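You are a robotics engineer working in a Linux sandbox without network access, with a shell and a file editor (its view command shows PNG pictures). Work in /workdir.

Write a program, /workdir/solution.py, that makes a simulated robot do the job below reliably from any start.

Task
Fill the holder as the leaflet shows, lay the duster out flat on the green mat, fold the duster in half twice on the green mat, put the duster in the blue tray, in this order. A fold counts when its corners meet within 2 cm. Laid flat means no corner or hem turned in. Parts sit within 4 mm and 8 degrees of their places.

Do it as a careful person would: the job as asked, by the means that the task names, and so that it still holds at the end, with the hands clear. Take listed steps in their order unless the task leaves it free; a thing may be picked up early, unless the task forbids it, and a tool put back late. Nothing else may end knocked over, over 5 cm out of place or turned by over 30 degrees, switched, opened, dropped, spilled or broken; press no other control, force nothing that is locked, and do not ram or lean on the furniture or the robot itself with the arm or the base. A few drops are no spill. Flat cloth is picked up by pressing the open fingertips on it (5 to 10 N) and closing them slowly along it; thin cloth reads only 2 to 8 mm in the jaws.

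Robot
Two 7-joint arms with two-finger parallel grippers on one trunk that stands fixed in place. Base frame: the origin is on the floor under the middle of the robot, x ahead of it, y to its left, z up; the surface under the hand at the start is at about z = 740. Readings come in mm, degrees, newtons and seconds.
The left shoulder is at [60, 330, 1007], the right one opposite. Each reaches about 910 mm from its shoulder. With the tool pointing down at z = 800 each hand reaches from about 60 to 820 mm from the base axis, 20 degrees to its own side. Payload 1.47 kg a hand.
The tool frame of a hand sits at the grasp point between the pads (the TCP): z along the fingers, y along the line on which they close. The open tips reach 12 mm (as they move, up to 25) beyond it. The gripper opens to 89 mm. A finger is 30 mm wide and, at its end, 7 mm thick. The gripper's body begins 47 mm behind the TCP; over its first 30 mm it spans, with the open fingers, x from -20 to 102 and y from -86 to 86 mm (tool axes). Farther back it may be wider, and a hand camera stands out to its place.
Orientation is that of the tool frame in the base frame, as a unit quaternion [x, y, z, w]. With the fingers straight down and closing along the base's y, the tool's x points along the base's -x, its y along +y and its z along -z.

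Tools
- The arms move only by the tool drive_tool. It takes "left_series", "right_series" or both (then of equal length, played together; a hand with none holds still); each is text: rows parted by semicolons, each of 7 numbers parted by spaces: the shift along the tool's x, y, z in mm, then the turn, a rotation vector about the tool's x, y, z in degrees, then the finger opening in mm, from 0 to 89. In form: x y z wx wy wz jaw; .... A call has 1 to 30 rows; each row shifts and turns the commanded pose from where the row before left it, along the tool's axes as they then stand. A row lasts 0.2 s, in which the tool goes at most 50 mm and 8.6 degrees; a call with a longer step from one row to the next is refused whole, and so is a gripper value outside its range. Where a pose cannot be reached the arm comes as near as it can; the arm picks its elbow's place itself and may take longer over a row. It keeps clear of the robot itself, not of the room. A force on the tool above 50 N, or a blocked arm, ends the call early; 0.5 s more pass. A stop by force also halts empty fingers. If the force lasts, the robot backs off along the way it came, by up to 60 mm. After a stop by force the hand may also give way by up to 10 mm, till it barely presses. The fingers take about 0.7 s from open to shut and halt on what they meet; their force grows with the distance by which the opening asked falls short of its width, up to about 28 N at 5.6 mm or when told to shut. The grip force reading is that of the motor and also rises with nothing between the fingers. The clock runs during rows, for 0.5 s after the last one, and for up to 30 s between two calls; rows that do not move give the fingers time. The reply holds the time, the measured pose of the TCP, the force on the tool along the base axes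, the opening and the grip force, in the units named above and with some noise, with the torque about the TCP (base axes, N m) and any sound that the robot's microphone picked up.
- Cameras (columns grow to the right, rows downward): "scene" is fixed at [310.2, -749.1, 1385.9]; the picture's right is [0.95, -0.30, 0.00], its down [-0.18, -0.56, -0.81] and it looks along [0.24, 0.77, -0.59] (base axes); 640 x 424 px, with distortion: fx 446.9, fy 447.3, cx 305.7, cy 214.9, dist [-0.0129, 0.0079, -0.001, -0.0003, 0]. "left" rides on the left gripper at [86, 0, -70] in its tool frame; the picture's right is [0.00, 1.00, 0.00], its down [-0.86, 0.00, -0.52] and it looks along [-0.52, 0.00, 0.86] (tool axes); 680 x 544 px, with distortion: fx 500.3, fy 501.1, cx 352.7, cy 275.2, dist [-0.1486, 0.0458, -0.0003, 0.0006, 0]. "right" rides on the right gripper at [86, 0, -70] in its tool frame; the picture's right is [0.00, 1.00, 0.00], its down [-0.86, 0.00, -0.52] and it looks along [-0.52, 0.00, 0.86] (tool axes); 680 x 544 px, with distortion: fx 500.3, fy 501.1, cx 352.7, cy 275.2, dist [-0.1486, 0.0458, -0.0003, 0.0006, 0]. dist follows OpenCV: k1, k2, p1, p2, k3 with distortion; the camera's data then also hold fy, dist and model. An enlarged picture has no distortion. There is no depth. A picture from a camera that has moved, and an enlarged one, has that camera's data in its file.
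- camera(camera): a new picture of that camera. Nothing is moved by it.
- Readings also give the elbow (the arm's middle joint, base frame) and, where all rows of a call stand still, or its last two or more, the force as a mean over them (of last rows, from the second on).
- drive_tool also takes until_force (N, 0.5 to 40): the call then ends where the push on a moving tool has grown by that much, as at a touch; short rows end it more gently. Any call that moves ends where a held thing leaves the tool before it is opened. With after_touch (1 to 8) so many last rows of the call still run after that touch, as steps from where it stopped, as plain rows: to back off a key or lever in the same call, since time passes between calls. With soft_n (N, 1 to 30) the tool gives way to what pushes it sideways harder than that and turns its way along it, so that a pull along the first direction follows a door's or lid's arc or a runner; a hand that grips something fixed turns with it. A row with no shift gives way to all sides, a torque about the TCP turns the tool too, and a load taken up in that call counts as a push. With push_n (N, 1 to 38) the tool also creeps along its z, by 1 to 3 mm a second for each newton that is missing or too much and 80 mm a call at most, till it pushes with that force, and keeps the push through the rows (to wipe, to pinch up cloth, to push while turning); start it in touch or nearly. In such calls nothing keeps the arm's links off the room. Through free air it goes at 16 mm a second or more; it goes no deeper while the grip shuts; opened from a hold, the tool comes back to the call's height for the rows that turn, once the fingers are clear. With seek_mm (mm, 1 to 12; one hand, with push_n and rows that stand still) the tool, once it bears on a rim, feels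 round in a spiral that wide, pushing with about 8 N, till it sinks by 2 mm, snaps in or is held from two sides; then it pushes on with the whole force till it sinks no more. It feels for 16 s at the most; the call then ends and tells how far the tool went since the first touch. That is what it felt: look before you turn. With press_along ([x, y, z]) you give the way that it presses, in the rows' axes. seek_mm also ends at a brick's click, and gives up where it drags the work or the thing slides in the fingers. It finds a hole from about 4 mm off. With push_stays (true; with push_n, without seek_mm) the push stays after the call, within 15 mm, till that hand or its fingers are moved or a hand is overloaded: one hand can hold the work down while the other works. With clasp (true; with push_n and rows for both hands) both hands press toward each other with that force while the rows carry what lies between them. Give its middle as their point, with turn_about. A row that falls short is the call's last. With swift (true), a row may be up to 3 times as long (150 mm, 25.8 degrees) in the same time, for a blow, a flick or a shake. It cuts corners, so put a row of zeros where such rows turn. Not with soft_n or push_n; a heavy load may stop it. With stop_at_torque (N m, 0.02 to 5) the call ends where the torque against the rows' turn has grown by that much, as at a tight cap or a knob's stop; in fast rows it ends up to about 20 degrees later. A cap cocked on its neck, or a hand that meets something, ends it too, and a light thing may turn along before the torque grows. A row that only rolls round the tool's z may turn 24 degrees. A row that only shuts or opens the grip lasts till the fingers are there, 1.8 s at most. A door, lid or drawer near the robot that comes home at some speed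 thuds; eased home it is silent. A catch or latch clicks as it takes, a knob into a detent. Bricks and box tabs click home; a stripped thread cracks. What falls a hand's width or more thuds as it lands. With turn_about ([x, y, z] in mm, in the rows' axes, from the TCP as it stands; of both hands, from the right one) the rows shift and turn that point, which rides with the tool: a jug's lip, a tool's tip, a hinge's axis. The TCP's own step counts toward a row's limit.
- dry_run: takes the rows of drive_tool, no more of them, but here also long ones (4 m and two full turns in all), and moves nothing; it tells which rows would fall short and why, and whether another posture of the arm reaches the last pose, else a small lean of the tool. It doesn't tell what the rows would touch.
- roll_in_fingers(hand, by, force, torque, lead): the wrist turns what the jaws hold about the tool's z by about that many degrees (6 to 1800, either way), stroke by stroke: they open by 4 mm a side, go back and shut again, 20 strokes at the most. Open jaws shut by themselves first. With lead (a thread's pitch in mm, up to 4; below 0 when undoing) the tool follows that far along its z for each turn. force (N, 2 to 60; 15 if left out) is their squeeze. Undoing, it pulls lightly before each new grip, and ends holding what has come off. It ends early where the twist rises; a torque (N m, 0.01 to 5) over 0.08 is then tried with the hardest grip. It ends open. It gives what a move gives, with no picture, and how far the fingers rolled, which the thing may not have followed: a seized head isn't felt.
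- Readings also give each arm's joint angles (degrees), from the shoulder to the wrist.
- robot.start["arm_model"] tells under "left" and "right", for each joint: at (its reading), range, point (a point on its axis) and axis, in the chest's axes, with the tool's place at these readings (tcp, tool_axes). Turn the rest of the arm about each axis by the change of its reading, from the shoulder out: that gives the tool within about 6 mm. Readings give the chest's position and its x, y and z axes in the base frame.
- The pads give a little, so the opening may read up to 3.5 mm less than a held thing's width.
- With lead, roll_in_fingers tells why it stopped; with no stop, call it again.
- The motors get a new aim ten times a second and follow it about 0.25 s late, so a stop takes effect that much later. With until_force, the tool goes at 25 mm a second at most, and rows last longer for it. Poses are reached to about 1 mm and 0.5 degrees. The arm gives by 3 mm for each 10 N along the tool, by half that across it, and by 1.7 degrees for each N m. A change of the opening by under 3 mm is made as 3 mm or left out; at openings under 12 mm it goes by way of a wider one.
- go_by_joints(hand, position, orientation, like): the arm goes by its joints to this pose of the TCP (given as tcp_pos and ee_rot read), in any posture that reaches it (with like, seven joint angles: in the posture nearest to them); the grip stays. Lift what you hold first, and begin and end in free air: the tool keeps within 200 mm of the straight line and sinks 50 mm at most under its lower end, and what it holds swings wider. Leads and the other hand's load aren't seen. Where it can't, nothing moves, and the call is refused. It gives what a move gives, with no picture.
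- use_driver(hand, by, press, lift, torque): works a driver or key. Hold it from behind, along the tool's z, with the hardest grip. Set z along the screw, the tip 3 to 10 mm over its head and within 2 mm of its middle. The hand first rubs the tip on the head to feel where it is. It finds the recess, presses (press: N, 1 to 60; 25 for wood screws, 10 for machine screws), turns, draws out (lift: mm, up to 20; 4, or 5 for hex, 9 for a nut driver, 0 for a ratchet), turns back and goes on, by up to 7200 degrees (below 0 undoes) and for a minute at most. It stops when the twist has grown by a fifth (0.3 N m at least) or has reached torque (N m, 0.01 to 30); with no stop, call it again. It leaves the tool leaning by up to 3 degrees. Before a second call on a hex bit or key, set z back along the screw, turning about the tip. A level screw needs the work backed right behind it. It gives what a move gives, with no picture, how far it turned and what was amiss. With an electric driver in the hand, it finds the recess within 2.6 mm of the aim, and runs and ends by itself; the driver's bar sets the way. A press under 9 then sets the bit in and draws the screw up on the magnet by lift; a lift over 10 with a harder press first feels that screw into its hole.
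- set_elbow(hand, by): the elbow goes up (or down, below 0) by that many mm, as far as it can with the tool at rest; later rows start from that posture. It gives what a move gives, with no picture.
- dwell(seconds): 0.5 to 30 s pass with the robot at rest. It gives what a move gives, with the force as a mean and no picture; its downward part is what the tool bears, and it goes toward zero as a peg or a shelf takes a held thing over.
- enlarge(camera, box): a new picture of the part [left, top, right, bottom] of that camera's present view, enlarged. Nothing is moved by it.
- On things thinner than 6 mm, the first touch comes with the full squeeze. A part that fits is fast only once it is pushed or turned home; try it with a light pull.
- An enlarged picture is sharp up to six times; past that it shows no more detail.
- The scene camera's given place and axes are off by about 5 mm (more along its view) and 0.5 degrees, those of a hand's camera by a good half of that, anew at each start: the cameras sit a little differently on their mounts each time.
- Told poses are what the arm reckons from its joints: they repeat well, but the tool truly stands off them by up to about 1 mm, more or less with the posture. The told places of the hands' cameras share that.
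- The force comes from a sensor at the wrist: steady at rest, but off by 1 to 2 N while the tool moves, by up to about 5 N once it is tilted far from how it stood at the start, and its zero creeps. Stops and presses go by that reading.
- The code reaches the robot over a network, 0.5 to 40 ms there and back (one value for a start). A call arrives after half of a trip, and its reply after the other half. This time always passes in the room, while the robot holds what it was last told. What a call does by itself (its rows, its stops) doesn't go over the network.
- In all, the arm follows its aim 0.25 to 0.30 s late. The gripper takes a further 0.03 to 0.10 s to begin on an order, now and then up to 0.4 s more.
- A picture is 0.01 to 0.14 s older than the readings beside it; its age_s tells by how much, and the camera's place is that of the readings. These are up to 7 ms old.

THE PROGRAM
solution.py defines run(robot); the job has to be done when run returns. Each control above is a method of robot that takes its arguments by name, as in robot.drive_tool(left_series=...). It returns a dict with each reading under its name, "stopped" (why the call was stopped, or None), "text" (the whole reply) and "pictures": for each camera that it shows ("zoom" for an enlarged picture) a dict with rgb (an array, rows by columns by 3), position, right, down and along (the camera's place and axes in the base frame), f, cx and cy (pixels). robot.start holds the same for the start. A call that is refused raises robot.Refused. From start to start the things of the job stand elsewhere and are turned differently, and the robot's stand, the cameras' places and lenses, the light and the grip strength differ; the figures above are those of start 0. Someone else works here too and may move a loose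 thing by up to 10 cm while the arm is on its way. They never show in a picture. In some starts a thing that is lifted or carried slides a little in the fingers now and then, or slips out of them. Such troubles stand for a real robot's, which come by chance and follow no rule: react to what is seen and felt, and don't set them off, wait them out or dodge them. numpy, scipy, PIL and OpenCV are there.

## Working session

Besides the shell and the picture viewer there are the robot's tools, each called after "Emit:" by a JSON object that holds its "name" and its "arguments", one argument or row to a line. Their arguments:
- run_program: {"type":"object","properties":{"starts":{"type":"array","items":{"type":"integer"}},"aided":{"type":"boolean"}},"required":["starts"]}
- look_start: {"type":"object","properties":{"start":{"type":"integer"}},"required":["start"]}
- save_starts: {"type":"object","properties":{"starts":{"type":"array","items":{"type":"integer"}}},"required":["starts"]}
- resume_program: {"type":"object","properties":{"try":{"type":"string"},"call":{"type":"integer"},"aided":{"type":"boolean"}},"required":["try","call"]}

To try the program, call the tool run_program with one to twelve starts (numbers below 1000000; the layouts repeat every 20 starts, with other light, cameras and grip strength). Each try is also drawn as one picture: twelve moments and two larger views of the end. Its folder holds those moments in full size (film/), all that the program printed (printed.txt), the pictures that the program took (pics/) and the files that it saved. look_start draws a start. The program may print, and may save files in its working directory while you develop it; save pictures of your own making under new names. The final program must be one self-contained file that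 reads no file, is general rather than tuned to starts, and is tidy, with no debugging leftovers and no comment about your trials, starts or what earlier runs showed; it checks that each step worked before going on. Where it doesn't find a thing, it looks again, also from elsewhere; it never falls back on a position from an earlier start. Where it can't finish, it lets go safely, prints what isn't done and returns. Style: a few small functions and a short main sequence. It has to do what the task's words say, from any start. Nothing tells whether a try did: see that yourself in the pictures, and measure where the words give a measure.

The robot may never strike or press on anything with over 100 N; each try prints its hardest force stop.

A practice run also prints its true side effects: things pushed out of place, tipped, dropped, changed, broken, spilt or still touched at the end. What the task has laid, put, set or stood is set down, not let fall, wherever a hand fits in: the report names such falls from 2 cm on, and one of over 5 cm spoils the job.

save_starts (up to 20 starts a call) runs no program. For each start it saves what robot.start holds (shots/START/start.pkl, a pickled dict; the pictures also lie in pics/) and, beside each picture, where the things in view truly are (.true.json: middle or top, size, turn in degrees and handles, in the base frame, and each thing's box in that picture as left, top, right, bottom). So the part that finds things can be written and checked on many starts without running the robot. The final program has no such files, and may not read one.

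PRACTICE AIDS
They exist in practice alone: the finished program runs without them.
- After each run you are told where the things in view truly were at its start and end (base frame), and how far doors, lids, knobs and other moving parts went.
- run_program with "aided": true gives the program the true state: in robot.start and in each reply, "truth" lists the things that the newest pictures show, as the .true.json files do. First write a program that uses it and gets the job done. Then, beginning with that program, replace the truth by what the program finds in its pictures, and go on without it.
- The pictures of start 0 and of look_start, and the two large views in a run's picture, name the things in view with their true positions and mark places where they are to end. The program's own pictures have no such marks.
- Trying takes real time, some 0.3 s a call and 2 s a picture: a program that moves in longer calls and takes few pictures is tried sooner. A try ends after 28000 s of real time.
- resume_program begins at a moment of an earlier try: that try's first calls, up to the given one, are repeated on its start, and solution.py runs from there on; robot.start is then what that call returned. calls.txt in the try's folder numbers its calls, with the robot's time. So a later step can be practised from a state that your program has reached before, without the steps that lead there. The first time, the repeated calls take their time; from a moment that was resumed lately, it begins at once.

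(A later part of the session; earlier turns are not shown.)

```bash
cd /workdir && cat src/3_arms.py src/4_holder.py
```

```text
# ---------------------------------------------------------------- the arms

PLAIN_POSTURE = [-10, -35, 0, 135, 0, 63, 0]


def shoulder(hand):
    return np.array([60.0, 330.0 * SIDE[hand], 1007.0])


def other(hand):
    return "left" if hand == "right" else "right"


def easy_yaw(hand, place):
    """The yaw at which the wrist is in the middle of its range."""
    return bearing(place[:3] - shoulder(hand)) + 180 * SIDE[hand]


def strain(hand, pose):
    """How awkward a pose is for an arm; over 100 it is out of reach."""
    along = tool_axes(pose)[:, 2]
    flange = pose[:3] - 247 * along
    span = flange - shoulder(hand)
    wrist = span - 76 * unit(span - (span @ along) * along)
    stretch = length(wrist)
    elbow = np.arccos(np.clip((stretch ** 2 + 351 ** 2 - 298 ** 2) / (702 * stretch), -1, 1))
    forearm = np.degrees(np.arcsin(wrist[2] / stretch) - elbow) - 13
    bend = forearm + 90 - np.degrees(np.arctan2(along @ heading(bearing(span)), -along[2]))
    twist = abs(wrap(pose[3] - easy_yaw(hand, flange)))
    return (max(0, stretch - 560) / 5 + max(0, 240 - stretch) / 3 + 100 * (not 160 < stretch < 635)
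            + 30 * ramp(bend, 15, -5) + twist / 15 + 10 * max(0, twist - 158))


def gripper_boxes(jaw):
    """The fingers, knuckles, body, camera and plug as boxes in the tool frame."""
    knuckles = 68 + jaw / 5
    return np.array(finger_boxes(jaw) + [
        ((-11, 11), (-knuckles, knuckles), (-80, -38)), ((-24, 24), (-64, 64), (-80, -47)),
        ((-38, 38), (-60, 60), (-250, -80)), ((68, 106), (-22, 22), (-110, -58)), ((-70, 0), (-21, 21), (-150, -88))])


def clearance(pose, jaw, obstacles):
    """The gap between the gripper and a cloud of points, or 20 if it is wider."""
    boxes = gripper_boxes(jaw)
    local = (obstacles - pose[:3]) @ tool_axes(pose)
    local = local[((local > boxes.min(axis=(0, 2)) - 20) & (local < boxes.max(axis=(0, 2)) + 20)).all(axis=1)]
    over = np.abs(local[:, None] - boxes.mean(axis=2)) - np.ptp(boxes, axis=2) / 2
    return (length(np.maximum(over, 0)) + np.minimum(over.max(axis=2), 0)).min(initial=20)


def crowding(pose, jaw, obstacles):
    """A cost for coming near things; over 100 the gripper would touch them."""
    gap = clearance(pose, jaw, obstacles)
    return max(0, 20 - gap) + 10 * max(0, 8 - gap)


def gripper_points(pose, jaw):
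    return pose[:3] + np.vstack([box_points(box, 25) for box in gripper_boxes(jaw)]) @ tool_axes(pose).T


def hands_meet(steps, jaws):
    """Whether the two grippers would touch each other on their way through some poses."""
    gaps = [clearance(left, jaws["left"], gripper_points(right, jaws["right"]))
            for left, right in zip(steps["left"], steps["right"])]
    return min(gaps) < min(6, gaps[0] - 2)


def view_pose(hand, eye, yaw=180):
    """A pose within reach from which the camera looks down from eye, or from near it at the same spot."""
    back = unit(at_height(shoulder(hand), eye[2]) - eye)
    for retreat in range(0, 400, 20):
        slant = np.degrees(np.arctan2(retreat * back @ heading(yaw), eye[2] - TABLE_Z))
        pose = pose_with(CAMERA, eye + retreat * back, yaw, PLUMB_LEAN - slant)
        if strain(hand, pose) < 100:
            break
    return pose


def as_text(rows):
    return ";".join(" ".join(f"{value:.3f}" for value in row) for row in rows)


class Arms:
    """Moves the two hands through poses and takes their pictures."""

    def __init__(self, robot):
        self.robot = robot
        self.state = robot.dwell(seconds=0.5)
        self.jaws = dict.fromkeys(SIDE, OPEN)
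        self.white = {}
        self.unreached = {}

    def pose(self, hand):
        pose = pose_of(self.state[hand + "_tcp_pos"], Rotation.from_quat(self.state[hand + "_ee_rot"]).as_matrix())
        about = easy_yaw(hand, pose) + SIDE[hand] * self.state[hand + "_joint angles"][6]
        pose[3] = about + wrap(pose[3] - about)
        return pose

    def opening(self, hand):
        return float(np.clip(self.state[hand + "_opening"], 0, OPEN))

    def force(self, hand):
        return np.array(self.state.get(hand + "_mean force", self.state[hand + "_force"]))

    def drive(self, rows, **options):
        """Play rows for one or both hands; tell whether they ran to their end."""
        count = len(next(iter(rows.values())))
        for part in np.array_split(np.arange(count), -(-count // 30)):
            series = {hand + "_series": as_text([steps[k] for k in part]) for hand, steps in rows.items()}
            self.state = self.robot.drive_tool(**series, **options)
            if self.state["stopped"]:
                return False
        return True

    def route(self, hand, path):
        route = np.vstack([self.unreached.get(hand, self.pose(hand)), path])
        for pose in route[1:]:
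            pose[3] = easy_yaw(hand, pose) + wrap(pose[3] - easy_yaw(hand, pose))
        return route

    def rows(self, hand, poses):
        return [[*((b[:3] - a[:3]) @ tool_axes(a)),
                 *Rotation.from_matrix(tool_axes(a).T @ tool_axes(b)).as_rotvec(degrees=True),
                 self.jaws[hand]] for a, b in zip(poses, poses[1:])]

    def move(self, paths, speed=230, jaw=None, settle=0, **options):
        """Take each hand through its poses, in step with the other; tell whether they got there."""
        routes = {hand: self.route(hand, path) for hand, path in paths.items()}
        if jaw is not None:
            self.jaws.update(dict.fromkeys(paths, jaw))
        legs = np.diff(list(routes.values()), axis=1)
        needed = np.maximum(length(legs[..., :3]) / (0.2 * speed),
                            np.minimum(np.abs(legs[..., 3:]).sum(axis=-1), 1.3 * length(legs[..., 3:])) / 8.4)
        times = np.r_[0, np.cumsum(needed.max(axis=0) + 1e-6)]
        ticks = np.linspace(0, times[-1], int(times[-1]) + 2)
        steps = {hand: [self.pose(hand)] * len(ticks) for hand in SIDE}
        for hand, route in routes.items():
            steps[hand] = list(np.stack([np.interp(ticks, times, column) for column in route.T], axis=1))
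        if hands_meet(steps, self.jaws):
            return False
        rows = {hand: self.rows(hand, steps[hand] + steps[hand][-1:] * settle) for hand in routes}
        arrived = ran = self.drive(rows, **options)
        for hand, route in routes.items():
            self.unreached.pop(hand, None)
            if ran and hand + " hand out of reach" in self.state["text"]:
                self.unreached[hand] = route[-1]
                arrived = arrived and length(route[-1, :3] - self.pose(hand)[:3]) < 8
        return arrived

    def shift(self, hands, by, **options):
        return self.move({hand: shifted(self.pose(hand), by) for hand in hands}, **options)

    def grip(self, hands, jaw, steps=1, **options):
        rows = {hand: [[0] * 6 + [width] for width in [*np.linspace(self.opening(hand), jaw, steps + 1)[1:], jaw]]
                for hand in hands}
        self.jaws.update(dict.fromkeys(hands, jaw))
        return self.drive(rows, **options)

    def press_down(self, hand, force, rows, **options):
        down = (-UP @ tool_axes(self.pose(hand))).tolist()
        return self.drive({hand: [[0] * 6 + [self.jaws[hand]]] * rows}, push_n=force, press_along=down, **options)

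    def travel(self, poses, height=920, **options):
        """Go to poses by a way that stays over a height."""
        paths = {}
        for hand, goal in poses.items():
            ends = [self.pose(hand), goal]
            paths[hand] = [shifted(end, UP * max(0, height - end[2])) for end in ends] + [goal]
        return self.move(paths, **options)

    def travel_alone(self, hand, pose, **options):
        """Go to a pose while the other hand makes room."""
        away = {other(hand): self.rest_pose(other(hand))}
        if length(self.pose("left")[:3] - self.pose("right")[:3]) < 280:
            self.travel(away, **options)
        return self.travel({hand: pose, **away}, **options)

    def untwist(self):
        """Bring an empty arm that has wound itself up back into its plain posture."""
        for hand in SIDE:
            if np.abs(self.state[hand + "_joint angles"])[[0, 2, 4]].max() > 100:
                rest = self.rest_pose(hand)
                self.travel_alone(hand, rest, height=1000)
                with suppress(self.robot.Refused):
                    self.state = self.robot.go_by_joints(
                        hand=hand, position=rest[:3].tolist(), like=PLAIN_POSTURE,
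                        orientation=Rotation.from_matrix(tool_axes(rest)).as_quat().tolist())
                    self.unreached.pop(hand, None)

    @staticmethod
    def rest_pose(hand):
        return np.array([430, 400 * SIDE[hand], 1060, 180, -15, 0], float)

    def look(self, hand):
        shot = self.robot.camera(camera=hand)["pictures"][hand]
        if hand not in self.white:
            self.white[hand] = white_of(shot["rgb"])
        return Picture(shot, self.white[hand], self.pose(hand), self.opening(hand))

    def look_with_both(self, centre, height, apart=190, yaw=180):
        """Pictures from both hands, side by side over a place."""
        self.travel({hand: view_pose(hand, at_height(centre, TABLE_Z + height) + [0, side * apart, 0], side * yaw)
                     for hand, side in SIDE.items()}, jaw=OPEN, settle=1)
        return [self.look(hand) for hand in SIDE]


# ---------------------------------------------------------------- what is on the table

UPRIGHT = [UP]
FALLEN = [-UP, *heading(np.arange(0, 360, 12))]


class Table:
    """Where the rigid things were last seen."""

    def __init__(self):
        self.mat = self.tray = self.holder = self.duster = self.crossing = None
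        self.stances = {}
        self.seated, self.handled = set(), set()
        self.heap = np.zeros((0, 3))
        self.trailed = np.zeros(3)
        self.goes, self.nudged = 0, False

    def hole(self, part):
        return self.holder.centre + part.hole * heading(self.holder.yaw)

    def stance(self, part):
        return Stance(self.hole(part) - HOLE_DEPTH * UP, UP) if part in self.seated else self.stances.get(part)

    def spots(self, centre, half):
        """Places on the table round a centre, clear of the duster."""
        spots = grid(at_height(centre, MAT_Z), half, 3).reshape(-1, 3)
        room, _ = cKDTree(self.heap[:, :2]).query(spots[:, :2])
        return spots[(spots[:, 0] > self.near_edge()) & (room > 18)]

    def near_edge(self):
        return self.mat.centre[0] - MAT_SIZE[0] / 2 - 22

    def obstacles(self, but=None):
        """A cloud of points on all that the hands must not touch while they handle a part, or else the duster."""
        clouds = [self.heap] if but else []
        for flat, depth in ((self.holder, 24), (self.tray, 16)):
            half = np.divide(flat.size, 2)
            block = box_points(((-half[0], half[0]), (-half[1], half[1]), (-depth, 2)), 8)
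            walls = block[(np.abs(block[:, :2]) > half - 1).any(axis=1) | (flat is self.holder)]
            clouds.append(flat.centre + walls @ [heading(flat.yaw), heading(flat.yaw + 90), UP])
        for part in PARTS:
            stance = self.stance(part)
            if stance and part != but:
                clouds += [stance.foot + stance.axis * level + ring(stance.axis, 16) * radius
                           for low, high, wide, narrow, _ in part.bands
                           for level, radius in np.linspace((low, wide), (high, narrow), int((high - low) / 8) + 2)]
        return np.vstack(clouds)

    def see_holder(self, pictures):
        if self.holder:
            search = (self.holder.centre, 130, self.holder.yaw + np.arange(-60, 61, 4))
        else:
            search = (at_height(self.mat.centre, HOLDER_Z), 390, np.arange(0, 360, 4))
        flat, score = find_flat(pictures, "wood", HOLDER_SIZE, *search, holes_of(PARTS))
        guesses = [flat, self.holder or flat._replace(yaw=flat.yaw + 180)]
        fits = [fit_flat(pictures, "wood", guess, holes_of(set(PARTS) - self.seated)) for guess in guesses]
        flat, share = max(fits, key=lambda fit: fit[1])
        found = share > 0.25 and (score > 0.3 or bool(self.seated))
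        self.holder = flat if found else self.holder
        return found

    def see_square(self, pictures, colour, size, z, rim=np.inf):
        flat, score = find_flat(pictures, colour, size, np.array([720, -100, z]), 510, np.arange(-45, 45, 3), rim=rim)
        return fit_flat(pictures, colour, flat)[0] if score > 0.55 else None

    def see_tray(self, pictures):
        tray = self.see_square(pictures, "blue", TRAY_SIZE, TABLE_Z + 20, 16)
        self.tray = tray or self.tray
        return tray

    def see_part(self, pictures, part, spots):
        stance, score = find_part(pictures, part, spots, UPRIGHT)
        if score < 0.5 or part in self.handled:
            stance, score = max((stance, score), find_part(pictures, part, spots[::2], FALLEN), key=lambda fit: fit[1])
        self.stances[part] = stance if score > 0.35 else None
        return self.stances[part]

    def see_heap(self, pictures):
        points = grid(at_height(self.mat.centre, MAT_Z + 15), 540, 6)
        match, _ = colour_at(pictures, "yellow", points)
        self.heap = points[ndimage.binary_opening(match > 0.6, iterations=3)] + 15 * UP


def survey(arms, table):
    """Find the mat, the tray, the holder and the loose parts, from as many places as it takes."""
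    pictures = []
    arms.untwist()
    if table.mat is None:
        for x in (520, 400, 640):
            pictures += arms.look_with_both(np.array([x, 0, 0]), 550)
            table.mat = table.see_square(pictures, "mat", MAT_SIZE, MAT_Z)
            if table.mat:
                break
        else:
            raise Unfinished("the green mat was not found")
    for ahead, height, apart in ((30, 470, 160), (130, 500, 200), (-40, 500, 260), (60, 550, 330)):
        pictures = pictures[-2:] + arms.look_with_both(table.mat.centre + [ahead, 0, 0], height, apart)
        table.see_tray(pictures)
        table.see_heap(pictures)
        missing = [part.name for part in PARTS if part not in table.seated
                   and not table.see_part(pictures, part, table.spots(table.mat.centre, 420))]
        missing += ["holder"] * (not table.see_holder(pictures)) + ["blue tray"] * (not table.tray)
        if not missing:
            return
    raise Unfinished("not found: " + ", ".join(missing))


def look_at_tray(arms, table):
    """Find the tray anew, from as many places as it takes; tell whether it was seen."""
    hand, pictures = "left" if table.tray.centre[1] > 0 else "right", []
    for x, y, z in ((-55, 0, 450), (-60, 120, 540), (30, -90, 540)):
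        arms.travel_alone(hand, view_pose(hand, table.tray.centre + [x, y, z]), jaw=OPEN, settle=1)
        pictures.append(arms.look(hand))
        if table.see_tray(pictures):
            return True
    return False


# ---------------------------------------------------------------- filling the holder

PAD = np.array([0.0, 0.0, 12.0])
POKES = np.array([(0, 0), (1.6, 0), (-1.6, 0), (0, 1.6), (0, -1.6), (3.2, 0), (-3.2, 0)])


def best_pose(hand, place, lean, jaw, obstacles, yaws=range(0, 360, 10)):
    """The cost and the pose of the best way to bring the pads to a place."""
    poses = [pose_with(PAD, place, yaw, lean) for yaw in yaws]
    costs = [max(strain(hand, pose), strain(hand, shifted(pose, 110 * UP))) for pose in poses]
    costs = [cost + (crowding(pose, jaw, obstacles) if cost < 100 else 200) for cost, pose in zip(costs, poses)]
    return min(costs), poses[np.argmin(costs)]


def plan_transfer(table, part, goal):
    """The cost, hand, opening, grasp pose and end pose of the best way to stand a part at goal."""
    stance, obstacles = table.stance(part), table.obstacles(but=part)
    plans = []
    for hand, lean, spare in product(SIDE, (-20, -30, -8), (22, 10)):
        jaw = 2 * part.radius + spare
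        taking, grasp = best_pose(hand, stance.foot + stance.axis * part.grip_height, lean, jaw, obstacles)
        putting, end = best_pose(hand, goal + UP * part.grip_height, lean, 2 * part.radius + 8, obstacles)
        plans.append((taking + putting + abs(lean + 20) - spare / 2, hand, jaw, grasp, end))
    return cheapest(plans)


def look_at_part(arms, table, part, hand, yaw):
    """Look closely at where a part was last seen; tell whether it is still about there."""
    before = table.stance(part)
    middle = before.foot + before.axis * part.height / 2
    views = [view_pose(hand, at_height(middle, 1040) + aside * heading(yaw), yaw) for aside in (75, -95)]
    for view in sorted(views, key=lambda view: strain(hand, view) > 30):
        arms.travel_alone(hand, view, jaw=OPEN, settle=1)
        after = table.see_part([arms.look(hand)], part, table.spots(middle, 120))
        if after:
            return length(after.foot - before.foot) < 20 and after.axis @ before.axis > 0.9
    return False


def holds(arms, hand, part):
    return abs(arms.opening(hand) - 2 * part.radius) < 4


def let_go(arms, hand, part):
    arms.grip([hand], 2 * part.radius + 8)
    arms.shift([hand], 70 * UP, speed=120)


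def take(arms, table, hand, part, jaw, grasp, headroom):
    """Close the fingers on a part; tell whether they hold it."""
    table.handled.add(part)
    table.stances[part] = None
    arms.travel_alone(hand, shifted(grasp, headroom * UP), jaw=jaw, height=905)
    if arms.move({hand: grasp}, speed=40, until_force=4):
        arms.grip([hand], 2 * part.radius - 8, steps=2)
        if holds(arms, hand, part):
            arms.jaws[hand] = 0
            return True
        arms.grip([hand], jaw)
    arms.shift([hand], 90 * UP, speed=120)
    return False


def see_held(arms, hand, part, held, lift, tilt):
    """The stance in the tool frame of a part held over the mat, fitted from a guess."""
    pose = arms.pose(hand)
    axes = tool_axes(pose)
    guess = Stance(pose[:3] + axes @ held.foot, axes @ held.axis)
    stance, _ = fit_part([arms.look(hand)], part, guess, lift, tilt, (4 + lift, 2.5, 1, 1))
    return Stance((stance.foot - pose[:3]) @ axes, stance.axis @ axes)


def carrying_height(table, part, start, end, spare):
    """The height of the hand at which it passes over all that is near its way, with room to spare under the part."""
    obstacles = table.obstacles(but=part)
    gaps, _ = cKDTree(np.linspace(start[:2], end[:2], 60)).query(obstacles[:, :2])
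    under_part = obstacles[gaps < part.radius + 30, 2].max(initial=MAT_Z)
    under_hand = obstacles[gaps < 130, 2].max(initial=MAT_Z)
    return max(under_part + spare + part.grip_height, under_hand + 20) + PAD[2]


def carry(arms, table, hand, part, end, clear):
    """Carry the held part to at least a given height over a pose; tell whether it is still held."""
    height = carrying_height(table, part, arms.pose(hand), end, 45)
    over = max(end[2] + clear, carrying_height(table, part, end, end, 20))
    arrived = arms.travel({hand: shifted(end, (over - end[2]) * UP)}, height, speed=170, settle=1)
    return arrived and holds(arms, hand, part)


def set_down(arms, table, hand, part, end, held=None):
    """Put the held part on the mat; where its stance in the hand is given, level it first."""
    if carry(arms, table, hand, part, end, 25):
        if held:
            axis = see_held(arms, hand, part, held, 5, 6).axis
            end = np.array([*end[:4], np.degrees(np.arctan2(-axis[0], -axis[2])), 0])
            arms.move({hand: shifted(end, 25 * UP)}, speed=60)
        arms.move({hand: shifted(end, -12 * UP)}, speed=20, until_force=2.5)
    let_go(arms, hand, part)


def free_spot(table, part):
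    """A place on the mat with room round it, which both hands reach."""
    spots = grid(table.mat.centre, 120, 15).reshape(-1, 3)
    room, _ = cKDTree(table.obstacles(but=part)[:, :2]).query(spots[:, :2])
    return at_height(spots[np.argmax(np.minimum(room, 120) - length(spots[:, :2] - [430, 0]) / 8)], MAT_Z)


def turn_up(arms, table, part):
    """Bring a fallen part one step nearer to standing: into free room, or a quarter turn up."""
    stance, obstacles, spot = table.stance(part), table.obstacles(but=part), free_spot(table, part)
    lying = abs(stance.axis[2]) < 0.7
    along = min(part.grip_height, part.height / 2 + 10) if lying else part.height / 2
    place, jaw = stance.foot + stance.axis * along, 2 * part.radius + 20
    yaws = [bearing(stance.axis)] if lying else range(0, 360, 10)
    plans = []
    for hand in SIDE:
        raised = UP * max(0, 22 - part.radius)
        taking, grasp = best_pose(hand, place + raised, -50, jaw, obstacles, yaws)
        putting, end = best_pose(hand, spot + UP * (along if lying else part.radius), 40, jaw, obstacles)
        plans.append((taking + putting, hand, grasp, end))
        for flip, lean in product((0, 180), (0, -20, 20, -40, 40) if lying else ()):
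            raised = UP * max(0, 16 + abs(lean) / 6 - part.radius)
            taking, grasp = best_pose(hand, place + raised, lean, jaw, obstacles, [yaws[0] + flip])
            turns = easy_yaw(hand, spot) + flip + np.arange(-50, 51, 10)
            putting, end = best_pose(hand, spot + UP * part.radius + raised, lean, jaw, obstacles, turns)
            plans.append((taking + putting + 70 + abs(lean) / 2, hand, grasp, end))
    cost, hand, grasp, end = cheapest(plans)
    if cost > 250 + 3 * table.goes:
        table.stances[part] = None
    elif look_at_part(arms, table, part, hand, easy_yaw(hand, place)):
        now = table.stance(part)
        grasp = shifted(grasp, at_height(now.foot + now.axis * along - place, 0))
        if take(arms, table, hand, part, jaw, grasp, 2 * part.radius + 15):
            set_down(arms, table, hand, part, end)


def see_hole(arms, table, hand, part):
    """The middle of the part's hole as the hand's camera shows it from close by, or None."""
    picture = arms.look(hand)
    holes = holes_of(set(PARTS) - table.seated)
    fits = []
    for along in (0, -9, 9):
        guess = table.holder._replace(centre=table.holder.centre + along * heading(table.holder.yaw))
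        flat, share = fit_flat([picture], "wood", guess, holes, 2.0, (6, 3, 1.2, 1.2))
        hole = Flat(flat.centre + part.hole * heading(flat.yaw), 0, (0, 0))
        rim, rim_share = fit_flat([picture], "wood", hole, holes_of([part._replace(hole=0)]), 0.01, (1.2,))
        if share > 0.3 and rim_share > 0.3 and abs(flat.centre[2] - HOLDER_Z) < 10:
            fits.append((share + rim_share, flat, (hole.centre + rim.centre) / 2))
    if not fits:
        return None
    _, flat, hole = max(fits, key=lambda fit: fit[0])
    table.holder = flat._replace(centre=at_height(flat.centre, HOLDER_Z))
    return hole


def insert(arms, hand, part, held, end, hole):
    """Lower the held part into the hole, trying beside the aim if need be; tell whether it went home."""
    rim = pose_with(held.foot, hole, *end[3:])
    sight = hole - rim[:3] - tool_axes(rim) @ CAMERA
    rim = shifted(rim, sight * (HOLDER_Z - hole[2]) / sight[2])
    arms.travel({hand: shifted(rim, 22 * UP)}, arms.pose(hand)[2], speed=100)
    depth = 0
    for aside in POKES:
        aim = shifted(rim, aside @ heading([end[3], end[3] + 90]))
        if arms.move({hand: shifted(aim, (4 - depth) * UP)}, speed=25, settle=1, until_force=3):
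            arms.move({hand: [shifted(aim, (2 - depth) * UP), shifted(aim, -27 * UP)]}, speed=15, until_force=3)
        if rim[2] - arms.pose(hand)[2] < 16:
            arms.press_down(hand, 4, 6)
        depth = rim[2] - arms.pose(hand)[2]
        if 6 < depth < HOLE_DEPTH + 5:
            return holds(arms, hand, part)
        arms.shift([hand], (max(depth, 0) + 9) * UP, speed=50)
        if abs(depth) > 6:
            break
        depth = min(depth, 0)
    return False


def look_at_holder(arms, table, hand):
    """Find the holder anew with one hand, which may be holding a part."""
    pictures = []
    for aside in (0, 90 * SIDE[hand]):
        eye = at_height(table.holder.centre, 1150) + [-50, aside, 0]
        arms.travel({hand: view_pose(hand, eye)}, height=960, speed=170, settle=1)
        pictures.append(arms.look(hand))
        if table.see_holder(pictures):
            return True
    return False


def seat(arms, table, part):
    """One go at standing an upright part in its hole."""
    cost, hand, jaw, grasp, end = plan_transfer(table, part, table.hole(part) - HOLE_DEPTH * UP)
    direct = cost < 150
    if not direct:
        cost, hand, jaw, grasp, end = plan_transfer(table, part, free_spot(table, part))
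    if not look_at_part(arms, table, part, hand, grasp[3]):
        return
    stance = table.stance(part)
    grasp = pose_with(PAD, stance.foot + stance.axis * part.grip_height, *grasp[3:])
    if not take(arms, table, hand, part, jaw, grasp, part.height - part.grip_height + 22):
        return
    axes = tool_axes(grasp)
    held = Stance((stance.foot - grasp[:3]) @ axes, stance.axis @ axes)
    held = see_held(arms, hand, part, held, 0.2, 1.0)
    for _ in range(2 if direct else 0):
        short = shifted(end, (2 * part.radius + 5) * heading(end[3]))
        if not carry(arms, table, hand, part, short, HOLE_DEPTH + 30):
            break
        hole = see_hole(arms, table, hand, part)
        if hole is not None and insert(arms, hand, part, held, end, hole):
            let_go(arms, hand, part)
            table.seated.add(part)
            return
        if hole is not None or not look_at_holder(arms, table, hand):
            break
        place = table.hole(part) + UP * (part.grip_height - HOLE_DEPTH)
        cost, end = best_pose(hand, place, grasp[4], 2 * part.radius + 8, table.obstacles(but=part))
        if cost > 150:
            break
    if holds(arms, hand, part):
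        place = free_spot(table, part) + UP * part.grip_height
        set_down(arms, table, hand, part, best_pose(hand, place, grasp[4], jaw, table.obstacles(but=part))[1], held)


def holder_is_full(arms, table):
    """Look at the holder again, from elsewhere if need be, and count a part as loose if it does not show in its hole."""
    unseen = table.seated
    for back, height, apart in ((110, 420, 140), (200, 400, 140), (20, 480, 230)):
        pictures = arms.look_with_both(table.holder.centre - [back, 0, 0], height, apart)
        table.see_holder(pictures)
        unseen = {part for part in unseen
                  if find_part(pictures, part, grid(table.stance(part).foot, 6, 3).reshape(-1, 3), UPRIGHT)[1] < 0.25}
        if unseen:
            table.see_heap(pictures)
            unseen = {part for part in unseen if length(table.heap - table.hole(part)).min(initial=99) > 20}
        if not unseen:
            break
    table.seated -= unseen
    return len(table.seated) == len(PARTS)


def fill_holder(arms, table):
    """Stand the parts in their holes, in the leaflet's order."""
    misses = 0
    while len(table.seated) < len(PARTS) or not holder_is_full(arms, table):
        part = next(part for part in PARTS if part not in table.seated)
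        if not table.stance(part) or misses % 3 == 2:
            survey(arms, table)
        (seat if table.stance(part).axis[2] > 0.9 else turn_up)(arms, table, part)
        misses = 0 if part in table.seated else misses + 1
        table.goes += 1
        if table.goes > 40:
            raise Unfinished(f"the {part.name} would not go into its hole")
```

```bash
cd /workdir && sed -n 1,400p src/5_cloth.py
```

```text
# ---------------------------------------------------------------- seeing the duster

DUSTER = 275
CLOTH_Z = 746.0
Corner = namedtuple("Corner", "tip inward angle sides")
Cloth = namedtuple("Cloth", "outline centre area corners frame whole")


def outline_corners(outline):
    """The pointed and the widest places of a closed outline that runs anticlockwise in steps of 1 mm."""
    before, after = np.roll(outline, 22, axis=0) - outline, np.roll(outline, -22, axis=0) - outline
    angles = (bearing(before) - bearing(after)) % 360
    places = list(np.flatnonzero((angles < 128) & (angles == ndimage.minimum_filter1d(angles, 41, mode="wrap"))))
    breadth = outline @ np.cross(longest_chord(outline), UP)
    places += [k for k in (np.argmin(breadth), np.argmax(breadth))
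               if length(outline[places] - outline[k]).min(initial=99) > 40]
    corners = []
    for k in places:
        runs = [outline[(k + way * np.arange(4, 400)) % len(outline)] - outline[k] for way in (1, -1)]
        sides = [run[max((n for n in range(20, len(run), 6)
                          if np.abs(np.cross(run[:n], unit(run[n]))[:, 2]).max() < 3 + n / 30), default=15)] for run in runs]
        inward = bearing(runs[0][30]) + (bearing(runs[1][30]) - bearing(runs[0][30])) % 360 / 2
        corners.append(Corner(outline[k], inward, angles[k], np.array(sides)))
    return corners


def longest_chord(outline):
    chords = (outline[::5] - outline[::5, None]).reshape(-1, 3)
    return chords[np.argmax(length(chords))]


def frame_of(outline):
    """Where the four edges of a roughly rectangular outline meet: far left, near left, near right, far right."""
    box = cv2.boxPoints(cv2.minAreaRect(outline[:, :2].astype(np.float32)))
    frame = np.c_[box, outline[:4, 2]]
    frame = frame[np.argsort(bearing(frame - frame.mean(axis=0)))]
    frame = np.roll(frame, -np.argmin(unit(edges_of(frame))[:, 0]), axis=0)
    for _ in range(3):
        normals = np.cross(unit(edges_of(frame)), UP)[:, :2]
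        for k, corner in enumerate(frame):
            distances = length(outline - corner)
            nearby = outline[distances < distances.min() + 55, :2]
            both = normals[[k - 1, k]]
            corner[:2] = np.linalg.lstsq(both, (nearby @ both.T).max(axis=0), rcond=None)[0]
    return frame


def edges_of(frame):
    return np.roll(frame, -1, axis=0) - frame


def see_cloth(picture, table):
    """The duster's outline on the table as one picture shows it, or None."""
    points = grid(picture.on_level(picture.eye + picture.axes[2], CLOTH_Z), 450, 1)
    pixels = picture.pixels(points)
    shown = picture.clear.copy()
    holder = [corners_of(table.holder._replace(size=np.add(HOLDER_SIZE, 6))) - depth * UP for depth in (0, 28)]
    solids = [np.vstack(holder)] + [np.vstack([table.hole(part) + ring(UP, 12) * (part.radius + 6) + level * UP
                                               for level in (0, part.height - 12)]) for part in PARTS]
    for solid in solids:
        cv2.fillConvexPoly(shown, cv2.convexHull(picture.pixels(solid).astype(np.int32)), 0)
    mask = ndimage.binary_opening(sample(picture.colours["yellow"] * shown, pixels) > 0.5)
    contours, _ = cv2.findContours(mask.T.astype(np.uint8), cv2.RETR_EXTERNAL, cv2.CHAIN_APPROX_NONE)
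    contour = max(contours, key=cv2.contourArea, default=None)
    if contour is None or cv2.contourArea(contour) < 2500:
        return None
    cells = tuple(contour[::1 if cv2.contourArea(contour, True) > 0 else -1, 0].T)
    hidden = ndimage.binary_dilation(sample(picture.clear, pixels) < 0.5, iterations=3, border_value=1)[cells]
    rim = ndimage.gaussian_filter1d(points[cells], 1.2, axis=0, mode="wrap")
    along = np.r_[0, np.cumsum(length(np.diff(rim, axis=0)))]
    outline = np.stack([np.interp(np.arange(along[-1]), along, column) for column in rim.T], axis=1)
    corners = [corner for corner in outline_corners(outline)
               if length(rim[hidden] - corner.tip).min(initial=99) > 12 and corner.tip[0] > table.near_edge() + 6]
    moments = cv2.moments(contour)
    centre = points[0, 0] + [moments["m10"] / moments["m00"], moments["m01"] / moments["m00"], 0]
    return Cloth(outline, centre, moments["m00"], corners, frame_of(outline), hidden.sum() < 10)


def look_at_cloth(arms, table):
    """Look down on the whole duster, from as many places as it takes."""
    arms.untwist()
    if table.duster is None:
        table.duster = np.median([*table.heap, table.mat.centre], axis=0)
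    elsewhere = iter(table.mat.centre + [x, y, 0] for x, y in product((0, -150, 200), (0, 280, -280)))
    for height in (470,) + (560,) * 8:
        aim = table.duster
        hand = "left" if aim[1] > 0 else "right"
        eye = at_height(aim, TABLE_Z + height) - [0.12 * height, 0, 0]
        arms.travel_alone(hand, view_pose(hand, eye), jaw=OPEN, settle=1)
        cloth = see_cloth(arms.look(hand), table)
        table.duster = cloth.centre if cloth else next(elsewhere)
        if cloth and (cloth.whole or height > 500 and length(aim - cloth.centre) < 15):
            return cloth
    raise Unfinished("the duster was not found")


def exact_frame(arms, table, cloth):
    """The duster's frame, seen from over its left and its right end with the camera turned about, so that errors cancel."""
    hand, frames = "left" if cloth.centre[1] > 0 else "right", {}
    for side in (SIDE[hand], -SIDE[hand]):
        eye = at_height(cloth.centre, TABLE_Z + 450) + [0, 70 * side, 0]
        arms.travel_alone(hand, view_pose(hand, eye, -90 * side), jaw=OPEN, settle=1)
        frames[side] = (see_cloth(arms.look(hand), table) or cloth).frame
    frame = (frames[1] + frames[-1]) / 2
    frame[:, 1] = [*frames[1][:2, 1], *frames[-1][2:, 1]]
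    return frame


def dents(cloth):
    """How much is missing from the outline at each corner of its frame."""
    return length(cloth.outline - cloth.frame[:, None]).min(axis=1)


def openness(cloth):
    """The share of the duster that shows from above."""
    return cloth.area / DUSTER ** 2


def hem_spots(cloth):
    """The four corners of the frame and the middles of its four edges."""
    return np.vstack([cloth.frame, cloth.frame + edges_of(cloth.frame) / 2])


def flaws(cloth):
    """How much of a spread duster seems to be turned in at each of its hem spots."""
    middles, edges = hem_spots(cloth)[4:], edges_of(cloth.frame)
    hems = cloth.outline[np.argmin(length(cloth.outline - middles[:, None]), axis=1)]
    short = DUSTER - length(edges)
    narrow = DUSTER - length(hems - np.roll(hems, 2, axis=0))
    hollow = ((middles - hems) * np.cross(unit(edges), UP)).sum(axis=1)
    return np.r_[np.max([dents(cloth), short - 8, np.roll(short, 1) - 8], axis=0), np.maximum(narrow - 8, hollow - 4)]


def misfit(cloth, size):
    """By how much the outline is farther from a full rectangle of a size than corners that meet would leave it."""
    over = np.sort(length(edges_of(cloth.frame))) - np.repeat(size, 2)
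    return max(over.max() - 12, -over.min() - 14, dents(cloth).max() - 12, 100 * (0.86 - cloth.area / np.prod(size)))


def lies_alike(before, after):
    """Whether the duster has kept its shape."""
    sides = [np.sort(length(edges_of(cloth.frame))) for cloth in (before, after)]
    return np.abs(sides[1] - sides[0]).max() < 12 and dents(after).max() < dents(before).max() + 5


# ---------------------------------------------------------------- handling the duster

BITE, AJAR, NUDGE = 36, 16, 30
PRESS = 6.5
LEANS = [(lean, 0) for lean in (0, -12, 12, -24, 24, -36, 36)]
TILTS = sorted(product((0, -15, 15, -35, 35), repeat=2), key=lambda tilt: np.hypot(*tilt))

# A pinch starts at a pose with the fingers a bite apart, and drifts by a shift while they close.
Pinch = namedtuple("Pinch", "cost pose bite drift press", defaults=(0 * UP, PRESS))


def fingertips(pose):
    return pose[:3] + tool_axes(pose)[:, 2] * tip_reach(0)


def tip_pose(place, *angles):
    """The pose with the shut fingertips over a place and their lowest corner at its height."""
    return pose_with([0, 0, tip_reach(0)], place + UP * (np.abs(tool_axes(angles)[2, :2]) @ [15, 7]), *angles)


def easy_pose(hand, place, yaw, obstacles, tilts=TILTS, jaw=BITE):
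    """The cost and the pose of the most upright way to bring the fingertips to a place and shut them there."""
    best = (np.inf, None)
    for tilt in tilts:
        pose = tip_pose(place, yaw, *tilt)
        cost = 0.7 * np.hypot(*tilt) + strain(hand, pose)
        if cost < best[0]:
            best = cheapest([best, (cost + max(crowding(pose, width, obstacles) for width in {0, jaw}), pose)])
    return best


def walled(obstacles, place, partner):
    """The obstacles and a wall that keeps a hand at a place clear of the other hand at its own."""
    toward = unit(partner - place)
    wall = grid(np.zeros(3), 160, 16).reshape(-1, 3) @ [np.cross(toward, UP), UP, toward]
    return np.vstack([obstacles, wall + (place + partner) / 2 - 10 * toward + 170 * UP])


def turn_cost(hand, poses):
    """A cost for a hand that would have to turn the long way round between poses."""
    yaws = [easy_yaw(hand, pose) + wrap(pose[3] - easy_yaw(hand, pose)) for pose in poses]
    return 200 * (np.abs(np.diff(yaws)) > 180).sum()


def holding(arms, hands):
    """Those of the hands that have cloth between their fingers."""
    return [hand for hand in hands if arms.jaws[hand] == 0 and arms.opening(hand) > 0.9]


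def span(arms):
    return fingertips(arms.pose("left")) - fingertips(arms.pose("right"))


def parted(poses, by):
    """The poses of the hands, a distance farther apart."""
    middle = np.mean([fingertips(pose) for pose in poses.values()], axis=0)
    return {hand: shifted(pose, unit(at_height(fingertips(pose) - middle, 0)) * by / 2) for hand, pose in poses.items()}


def poses_of(arms, hands, rise=0):
    return {hand: shifted(arms.pose(hand), rise * UP) for hand in hands}


def way_out(hand, pose):
    """The poses over a pose and beside that, through which a hand comes and goes while the other one is near."""
    high = shifted(pose, max(0, 900 - pose[2]) * UP)
    return [high, shifted(high, [min(0, 560 - high[0]), 110 * SIDE[hand], 0])]


def approach(arms, pinches, above):
    """Bring the hands over their pinches; tell whether they got there."""
    overs = {hand: shifted(pinch.pose, above * UP) for hand, pinch in pinches.items()}
    arms.jaws.update({hand: pinch.bite for hand, pinch in pinches.items()})
    if len(overs) == 1:
        return arms.travel_alone(*overs.popitem(), height=900)
    ways = {hand: way_out(hand, pose) for hand, pose in overs.items()}
    if (hands_meet({hand: np.linspace(way[1], way[0], 6) for hand, way in ways.items()}, arms.jaws)
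            or not arms.travel({hand: way[1] for hand, way in ways.items()}, 900)):
        return False
    arrived = arms.move({hand: [way[0], overs[hand]] for hand, way in ways.items()})
    if not arrived:
        arms.move(ways)
    return arrived


def slide_fingers(arms, drifts, jaw=0, **options):
    """Bring the fingers slowly to an opening with their tips at one height, while each hand drifts by its shift."""
    count = int(max(abs(arms.opening(hand) - jaw) for hand in drifts) / 4.4) or 1
    rows = {}
    for hand, drift in drifts.items():
        widths = np.linspace(arms.opening(hand), jaw, count + 1)
        x, y, z = drift @ tool_axes(arms.pose(hand)) / count
        rows[hand] = [[x, y, z + tip_reach(a) - tip_reach(b), 0, 0, 0, b] for a, b in zip(widths, widths[1:])]
        rows[hand].append([0] * 6 + [jaw])
        arms.jaws[hand] = jaw
    arms.drive(rows, **options)


def rub_fingers(arms, pinches, jaw=0):
    """Slide the fingers while they press on the cloth."""
    press = min(pinch.press for pinch in pinches.values())
    arms.drive({hand: [[0] * 6 + [arms.jaws[hand]]] * 4 for hand in pinches}, push_n=press)
    slide_fingers(arms, {hand: pinch.drift for hand, pinch in pinches.items()}, jaw, push_n=press)


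def touch_down(arms, pinches):
    arms.move({hand: [shifted(pinch.pose, 14 * UP), shifted(pinch.pose, -22 * UP)]
               for hand, pinch in pinches.items()}, speed=25, until_force=3)


def pinch_once(arms, pinches, wider=0):
    arms.jaws.update({hand: pinch.bite + wider for hand, pinch in pinches.items()})
    touch_down(arms, pinches)
    rub_fingers(arms, pinches)
    arms.shift(pinches, 18 * UP, speed=60)


def pinch_up(arms, pinches):
    """Pinch the cloth, with a wider bite for a hand that misses; tell whether every hand holds some."""
    for wider in (0, 12):
        empty = {hand: pinch for hand, pinch in pinches.items() if not holding(arms, [hand])}
        if empty:
            pinch_once(arms, empty, wider)
    return len(holding(arms, pinches)) == len(pinches)


def withdraw(arms, hands):
    arms.move({hand: way_out(hand, arms.pose(hand)) for hand in hands}, speed=180)


def release(arms, hands, onward=0 * UP):
    """Open the fingers, brush what they held over by a shift, and withdraw."""
    arms.grip(hands, 26, steps=2)
    arms.shift(hands, onward + 6 * UP, speed=80)
    withdraw(arms, hands)


def take_cloth(arms, pinches):
    """Pinch the cloth with every hand, or else leave it as it lay; tell whether it is held."""
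    held = pinch_up(arms, pinches)
    if not held:
        release(arms, pinches)
    return held


# ---------------------------------------------------------------- laying the duster flat

def plan_place(table, width=DUSTER):
    """The cost and the middle of a free place for the duster, as much on the mat as can be."""
    size = (DUSTER, width)
    cover = box_points([(-side / 2, side / 2) for side in (*size, 0)], 15)
    shifts = grid(np.zeros(3), 90, 5).reshape(-1, 3)
    places = table.mat.centre + shifts
    holder, tray = (outside(flat, places[:, None] + cover).min(axis=1) for flat in (table.holder, table.tray))
    off_mat = np.maximum(np.abs(shifts[:, :2]) - np.subtract(MAT_SIZE, size) / 2 + 8, 0)
    cost = (0.2 * length(shifts) + off_mat.sum(axis=1) + 4 * np.maximum(off_mat[:, 0] - 12, 0)
            + 0.5 * np.maximum(65 - holder, 0) + 6 * np.maximum(14 - holder, 0)
            + 0.5 * np.maximum(40 + (DUSTER - width) / 3 - tray, 0) + 4 * np.maximum(16 - tray, 0))
    return cost.min(), at_height(places[np.argmin(cost)], CLOTH_Z)


def laying_place(table, width=DUSTER):
    return plan_place(table, width)[1]


def plan_nudge(table, name, quarter):
    """What the duster's place would cost with the tray or the holder pushed a little by one side, and how to push."""
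    flat, after = getattr(table, name), copy(table)
    way = heading(flat.yaw + 90 * quarter)
    setattr(after, name, flat._replace(centre=flat.centre + NUDGE * way))
    bounds = Flat(table.mat.centre + [20, 0, 0], 0, (420, 780))
    if outside(bounds, corners_of(getattr(after, name))).max() > 0:
        return np.inf, name, way, None, None
    place = at_height(flat.centre - way * (flat.size[quarter % 2] / 2 + 28), TABLE_Z + 10)
    obstacles, jaw = table.obstacles(), min(70, flat.size[1 - quarter % 2] - 22)
    obstacles[obstacles[:, 2] > HOLDER_Z + 5] -= 15 * way
    cost, pose, hand = cheapest((*easy_pose(hand, place, bearing(way) + flip, obstacles, LEANS[:3], jaw), hand)
                                for hand, flip in product(SIDE, (0, 180)))
    return plan_place(after)[0] + max(0, cost - 60), name, way, hand, Pinch(cost, pose, jaw)


def make_room(arms, table):
    """Where the tray or the holder leaves too little of the mat for the duster, slide it aside by a little."""
    look_at_tray(arms, table)
    before, _ = plan_place(table)
    if before > 60 and not table.nudged:
        after, name, way, hand, push = cheapest(plan_nudge(table, *how) for how in product(("tray", "holder"), range(4)))
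        if after < before - 25 and approach(arms, {hand: push}, 40):
            if arms.move({hand: push.pose}, speed=25, until_force=4):
                arms.shift([hand], (NUDGE + 13) * way, speed=20, until_force=12)
            arms.shift([hand], -15 * way, speed=60)
            withdraw(arms, [hand])
            table.nudged = True
            look_at_tray(arms, table)
            fill_holder(arms, table)


def corner_pinches(hand, corner, point, line, obstacles):
    """The ways to pinch a corner at a point, into a pleat that runs about along a line."""
    for flip, turn in product((0, 180), (0, -25, 25, -50, 50)):
        cost, pose = easy_pose(hand, point, line + flip + turn, obstacles, LEANS)
        across = tool_axes(pose)[:, 1]
        yield Pinch(cost + abs(turn) / 2, pose, BITE, 0.45 * BITE * across * (across @ heading(corner.inward)))


def trail_path(table, hand, pose):
    """The cost and the poses of a way to lift the duster with one hand and trail it across the mat."""
    obstacles, place, side = table.obstacles(), laying_place(table), SIDE[hand]
    way = [at_height(fingertips(pose), 940)]
    way += [place + [x, 50 + side * y, z] for x, y, z in ((-20, -170, 360), (-35, 150, 35), (-35, 175, 10))]
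    costs, path = zip(*(easy_pose(hand, point, side * 90, obstacles) for point in way))
    return max(costs), [shifted(pose, max(0, 900 - pose[2]) * UP), *path]


def trail_across(arms, table, hand):
    arms.move({hand: trail_path(table, hand, arms.pose(hand))[1]}, speed=140)
    release(arms, [hand], 20 * heading(SIDE[hand] * 90))
    table.duster, table.trailed = laying_place(table), heading(SIDE[hand] * 90)


def drag_out(arms, table, corner):
    """Lift the duster by one corner and trail it across the mat; tell whether that was tried."""
    obstacles, point = table.obstacles(), corner.tip + 12 * heading(corner.inward)
    _, hand, pinch = cheapest((pinch.cost - 15 * side, hand, pinch) for hand, side in SIDE.items()
                              for pinch in corner_pinches(hand, corner, point, corner.inward, obstacles))
    if pinch.cost > 100 or not approach(arms, {hand: pinch}, 45):
        return False
    if take_cloth(arms, {hand: pinch}):
        trail_across(arms, table, hand)
    return True


def salvage(arms, table):
    """If the duster hangs from a hand where it should lie, trail it onto the mat; tell whether it did."""
    for hand in holding(arms, SIDE):
        if fingertips(arms.pose(hand))[2] > CLOTH_Z + 40:
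            release(arms, [other(hand)])
            arms.travel({other(hand): arms.rest_pose(other(hand))})
            trail_across(arms, table, hand)
            return True
    return False


def abreast(table, yaws, middle, width, jaw=BITE):
    """The cost and the poses of the hands side by side, with their fingertips a width apart."""
    obstacles = table.obstacles()
    places = {hand: middle + [0, side * width / 2, 0] for hand, side in SIDE.items()}
    plans = {hand: easy_pose(hand, place, yaws[hand], walled(obstacles, place, places[other(hand)]), jaw=jaw)
             for hand, place in places.items()}
    return sum(plan[0] for plan in plans.values()), {hand: plan[1] for hand, plan in plans.items()}


def arm_gap(hand, place, partner):
    """How near the arm that reaches for a place passes by the other hand."""
    return length(np.linspace(shoulder(hand), place, 30)[:-6, :2] - partner[:2]).min()
```

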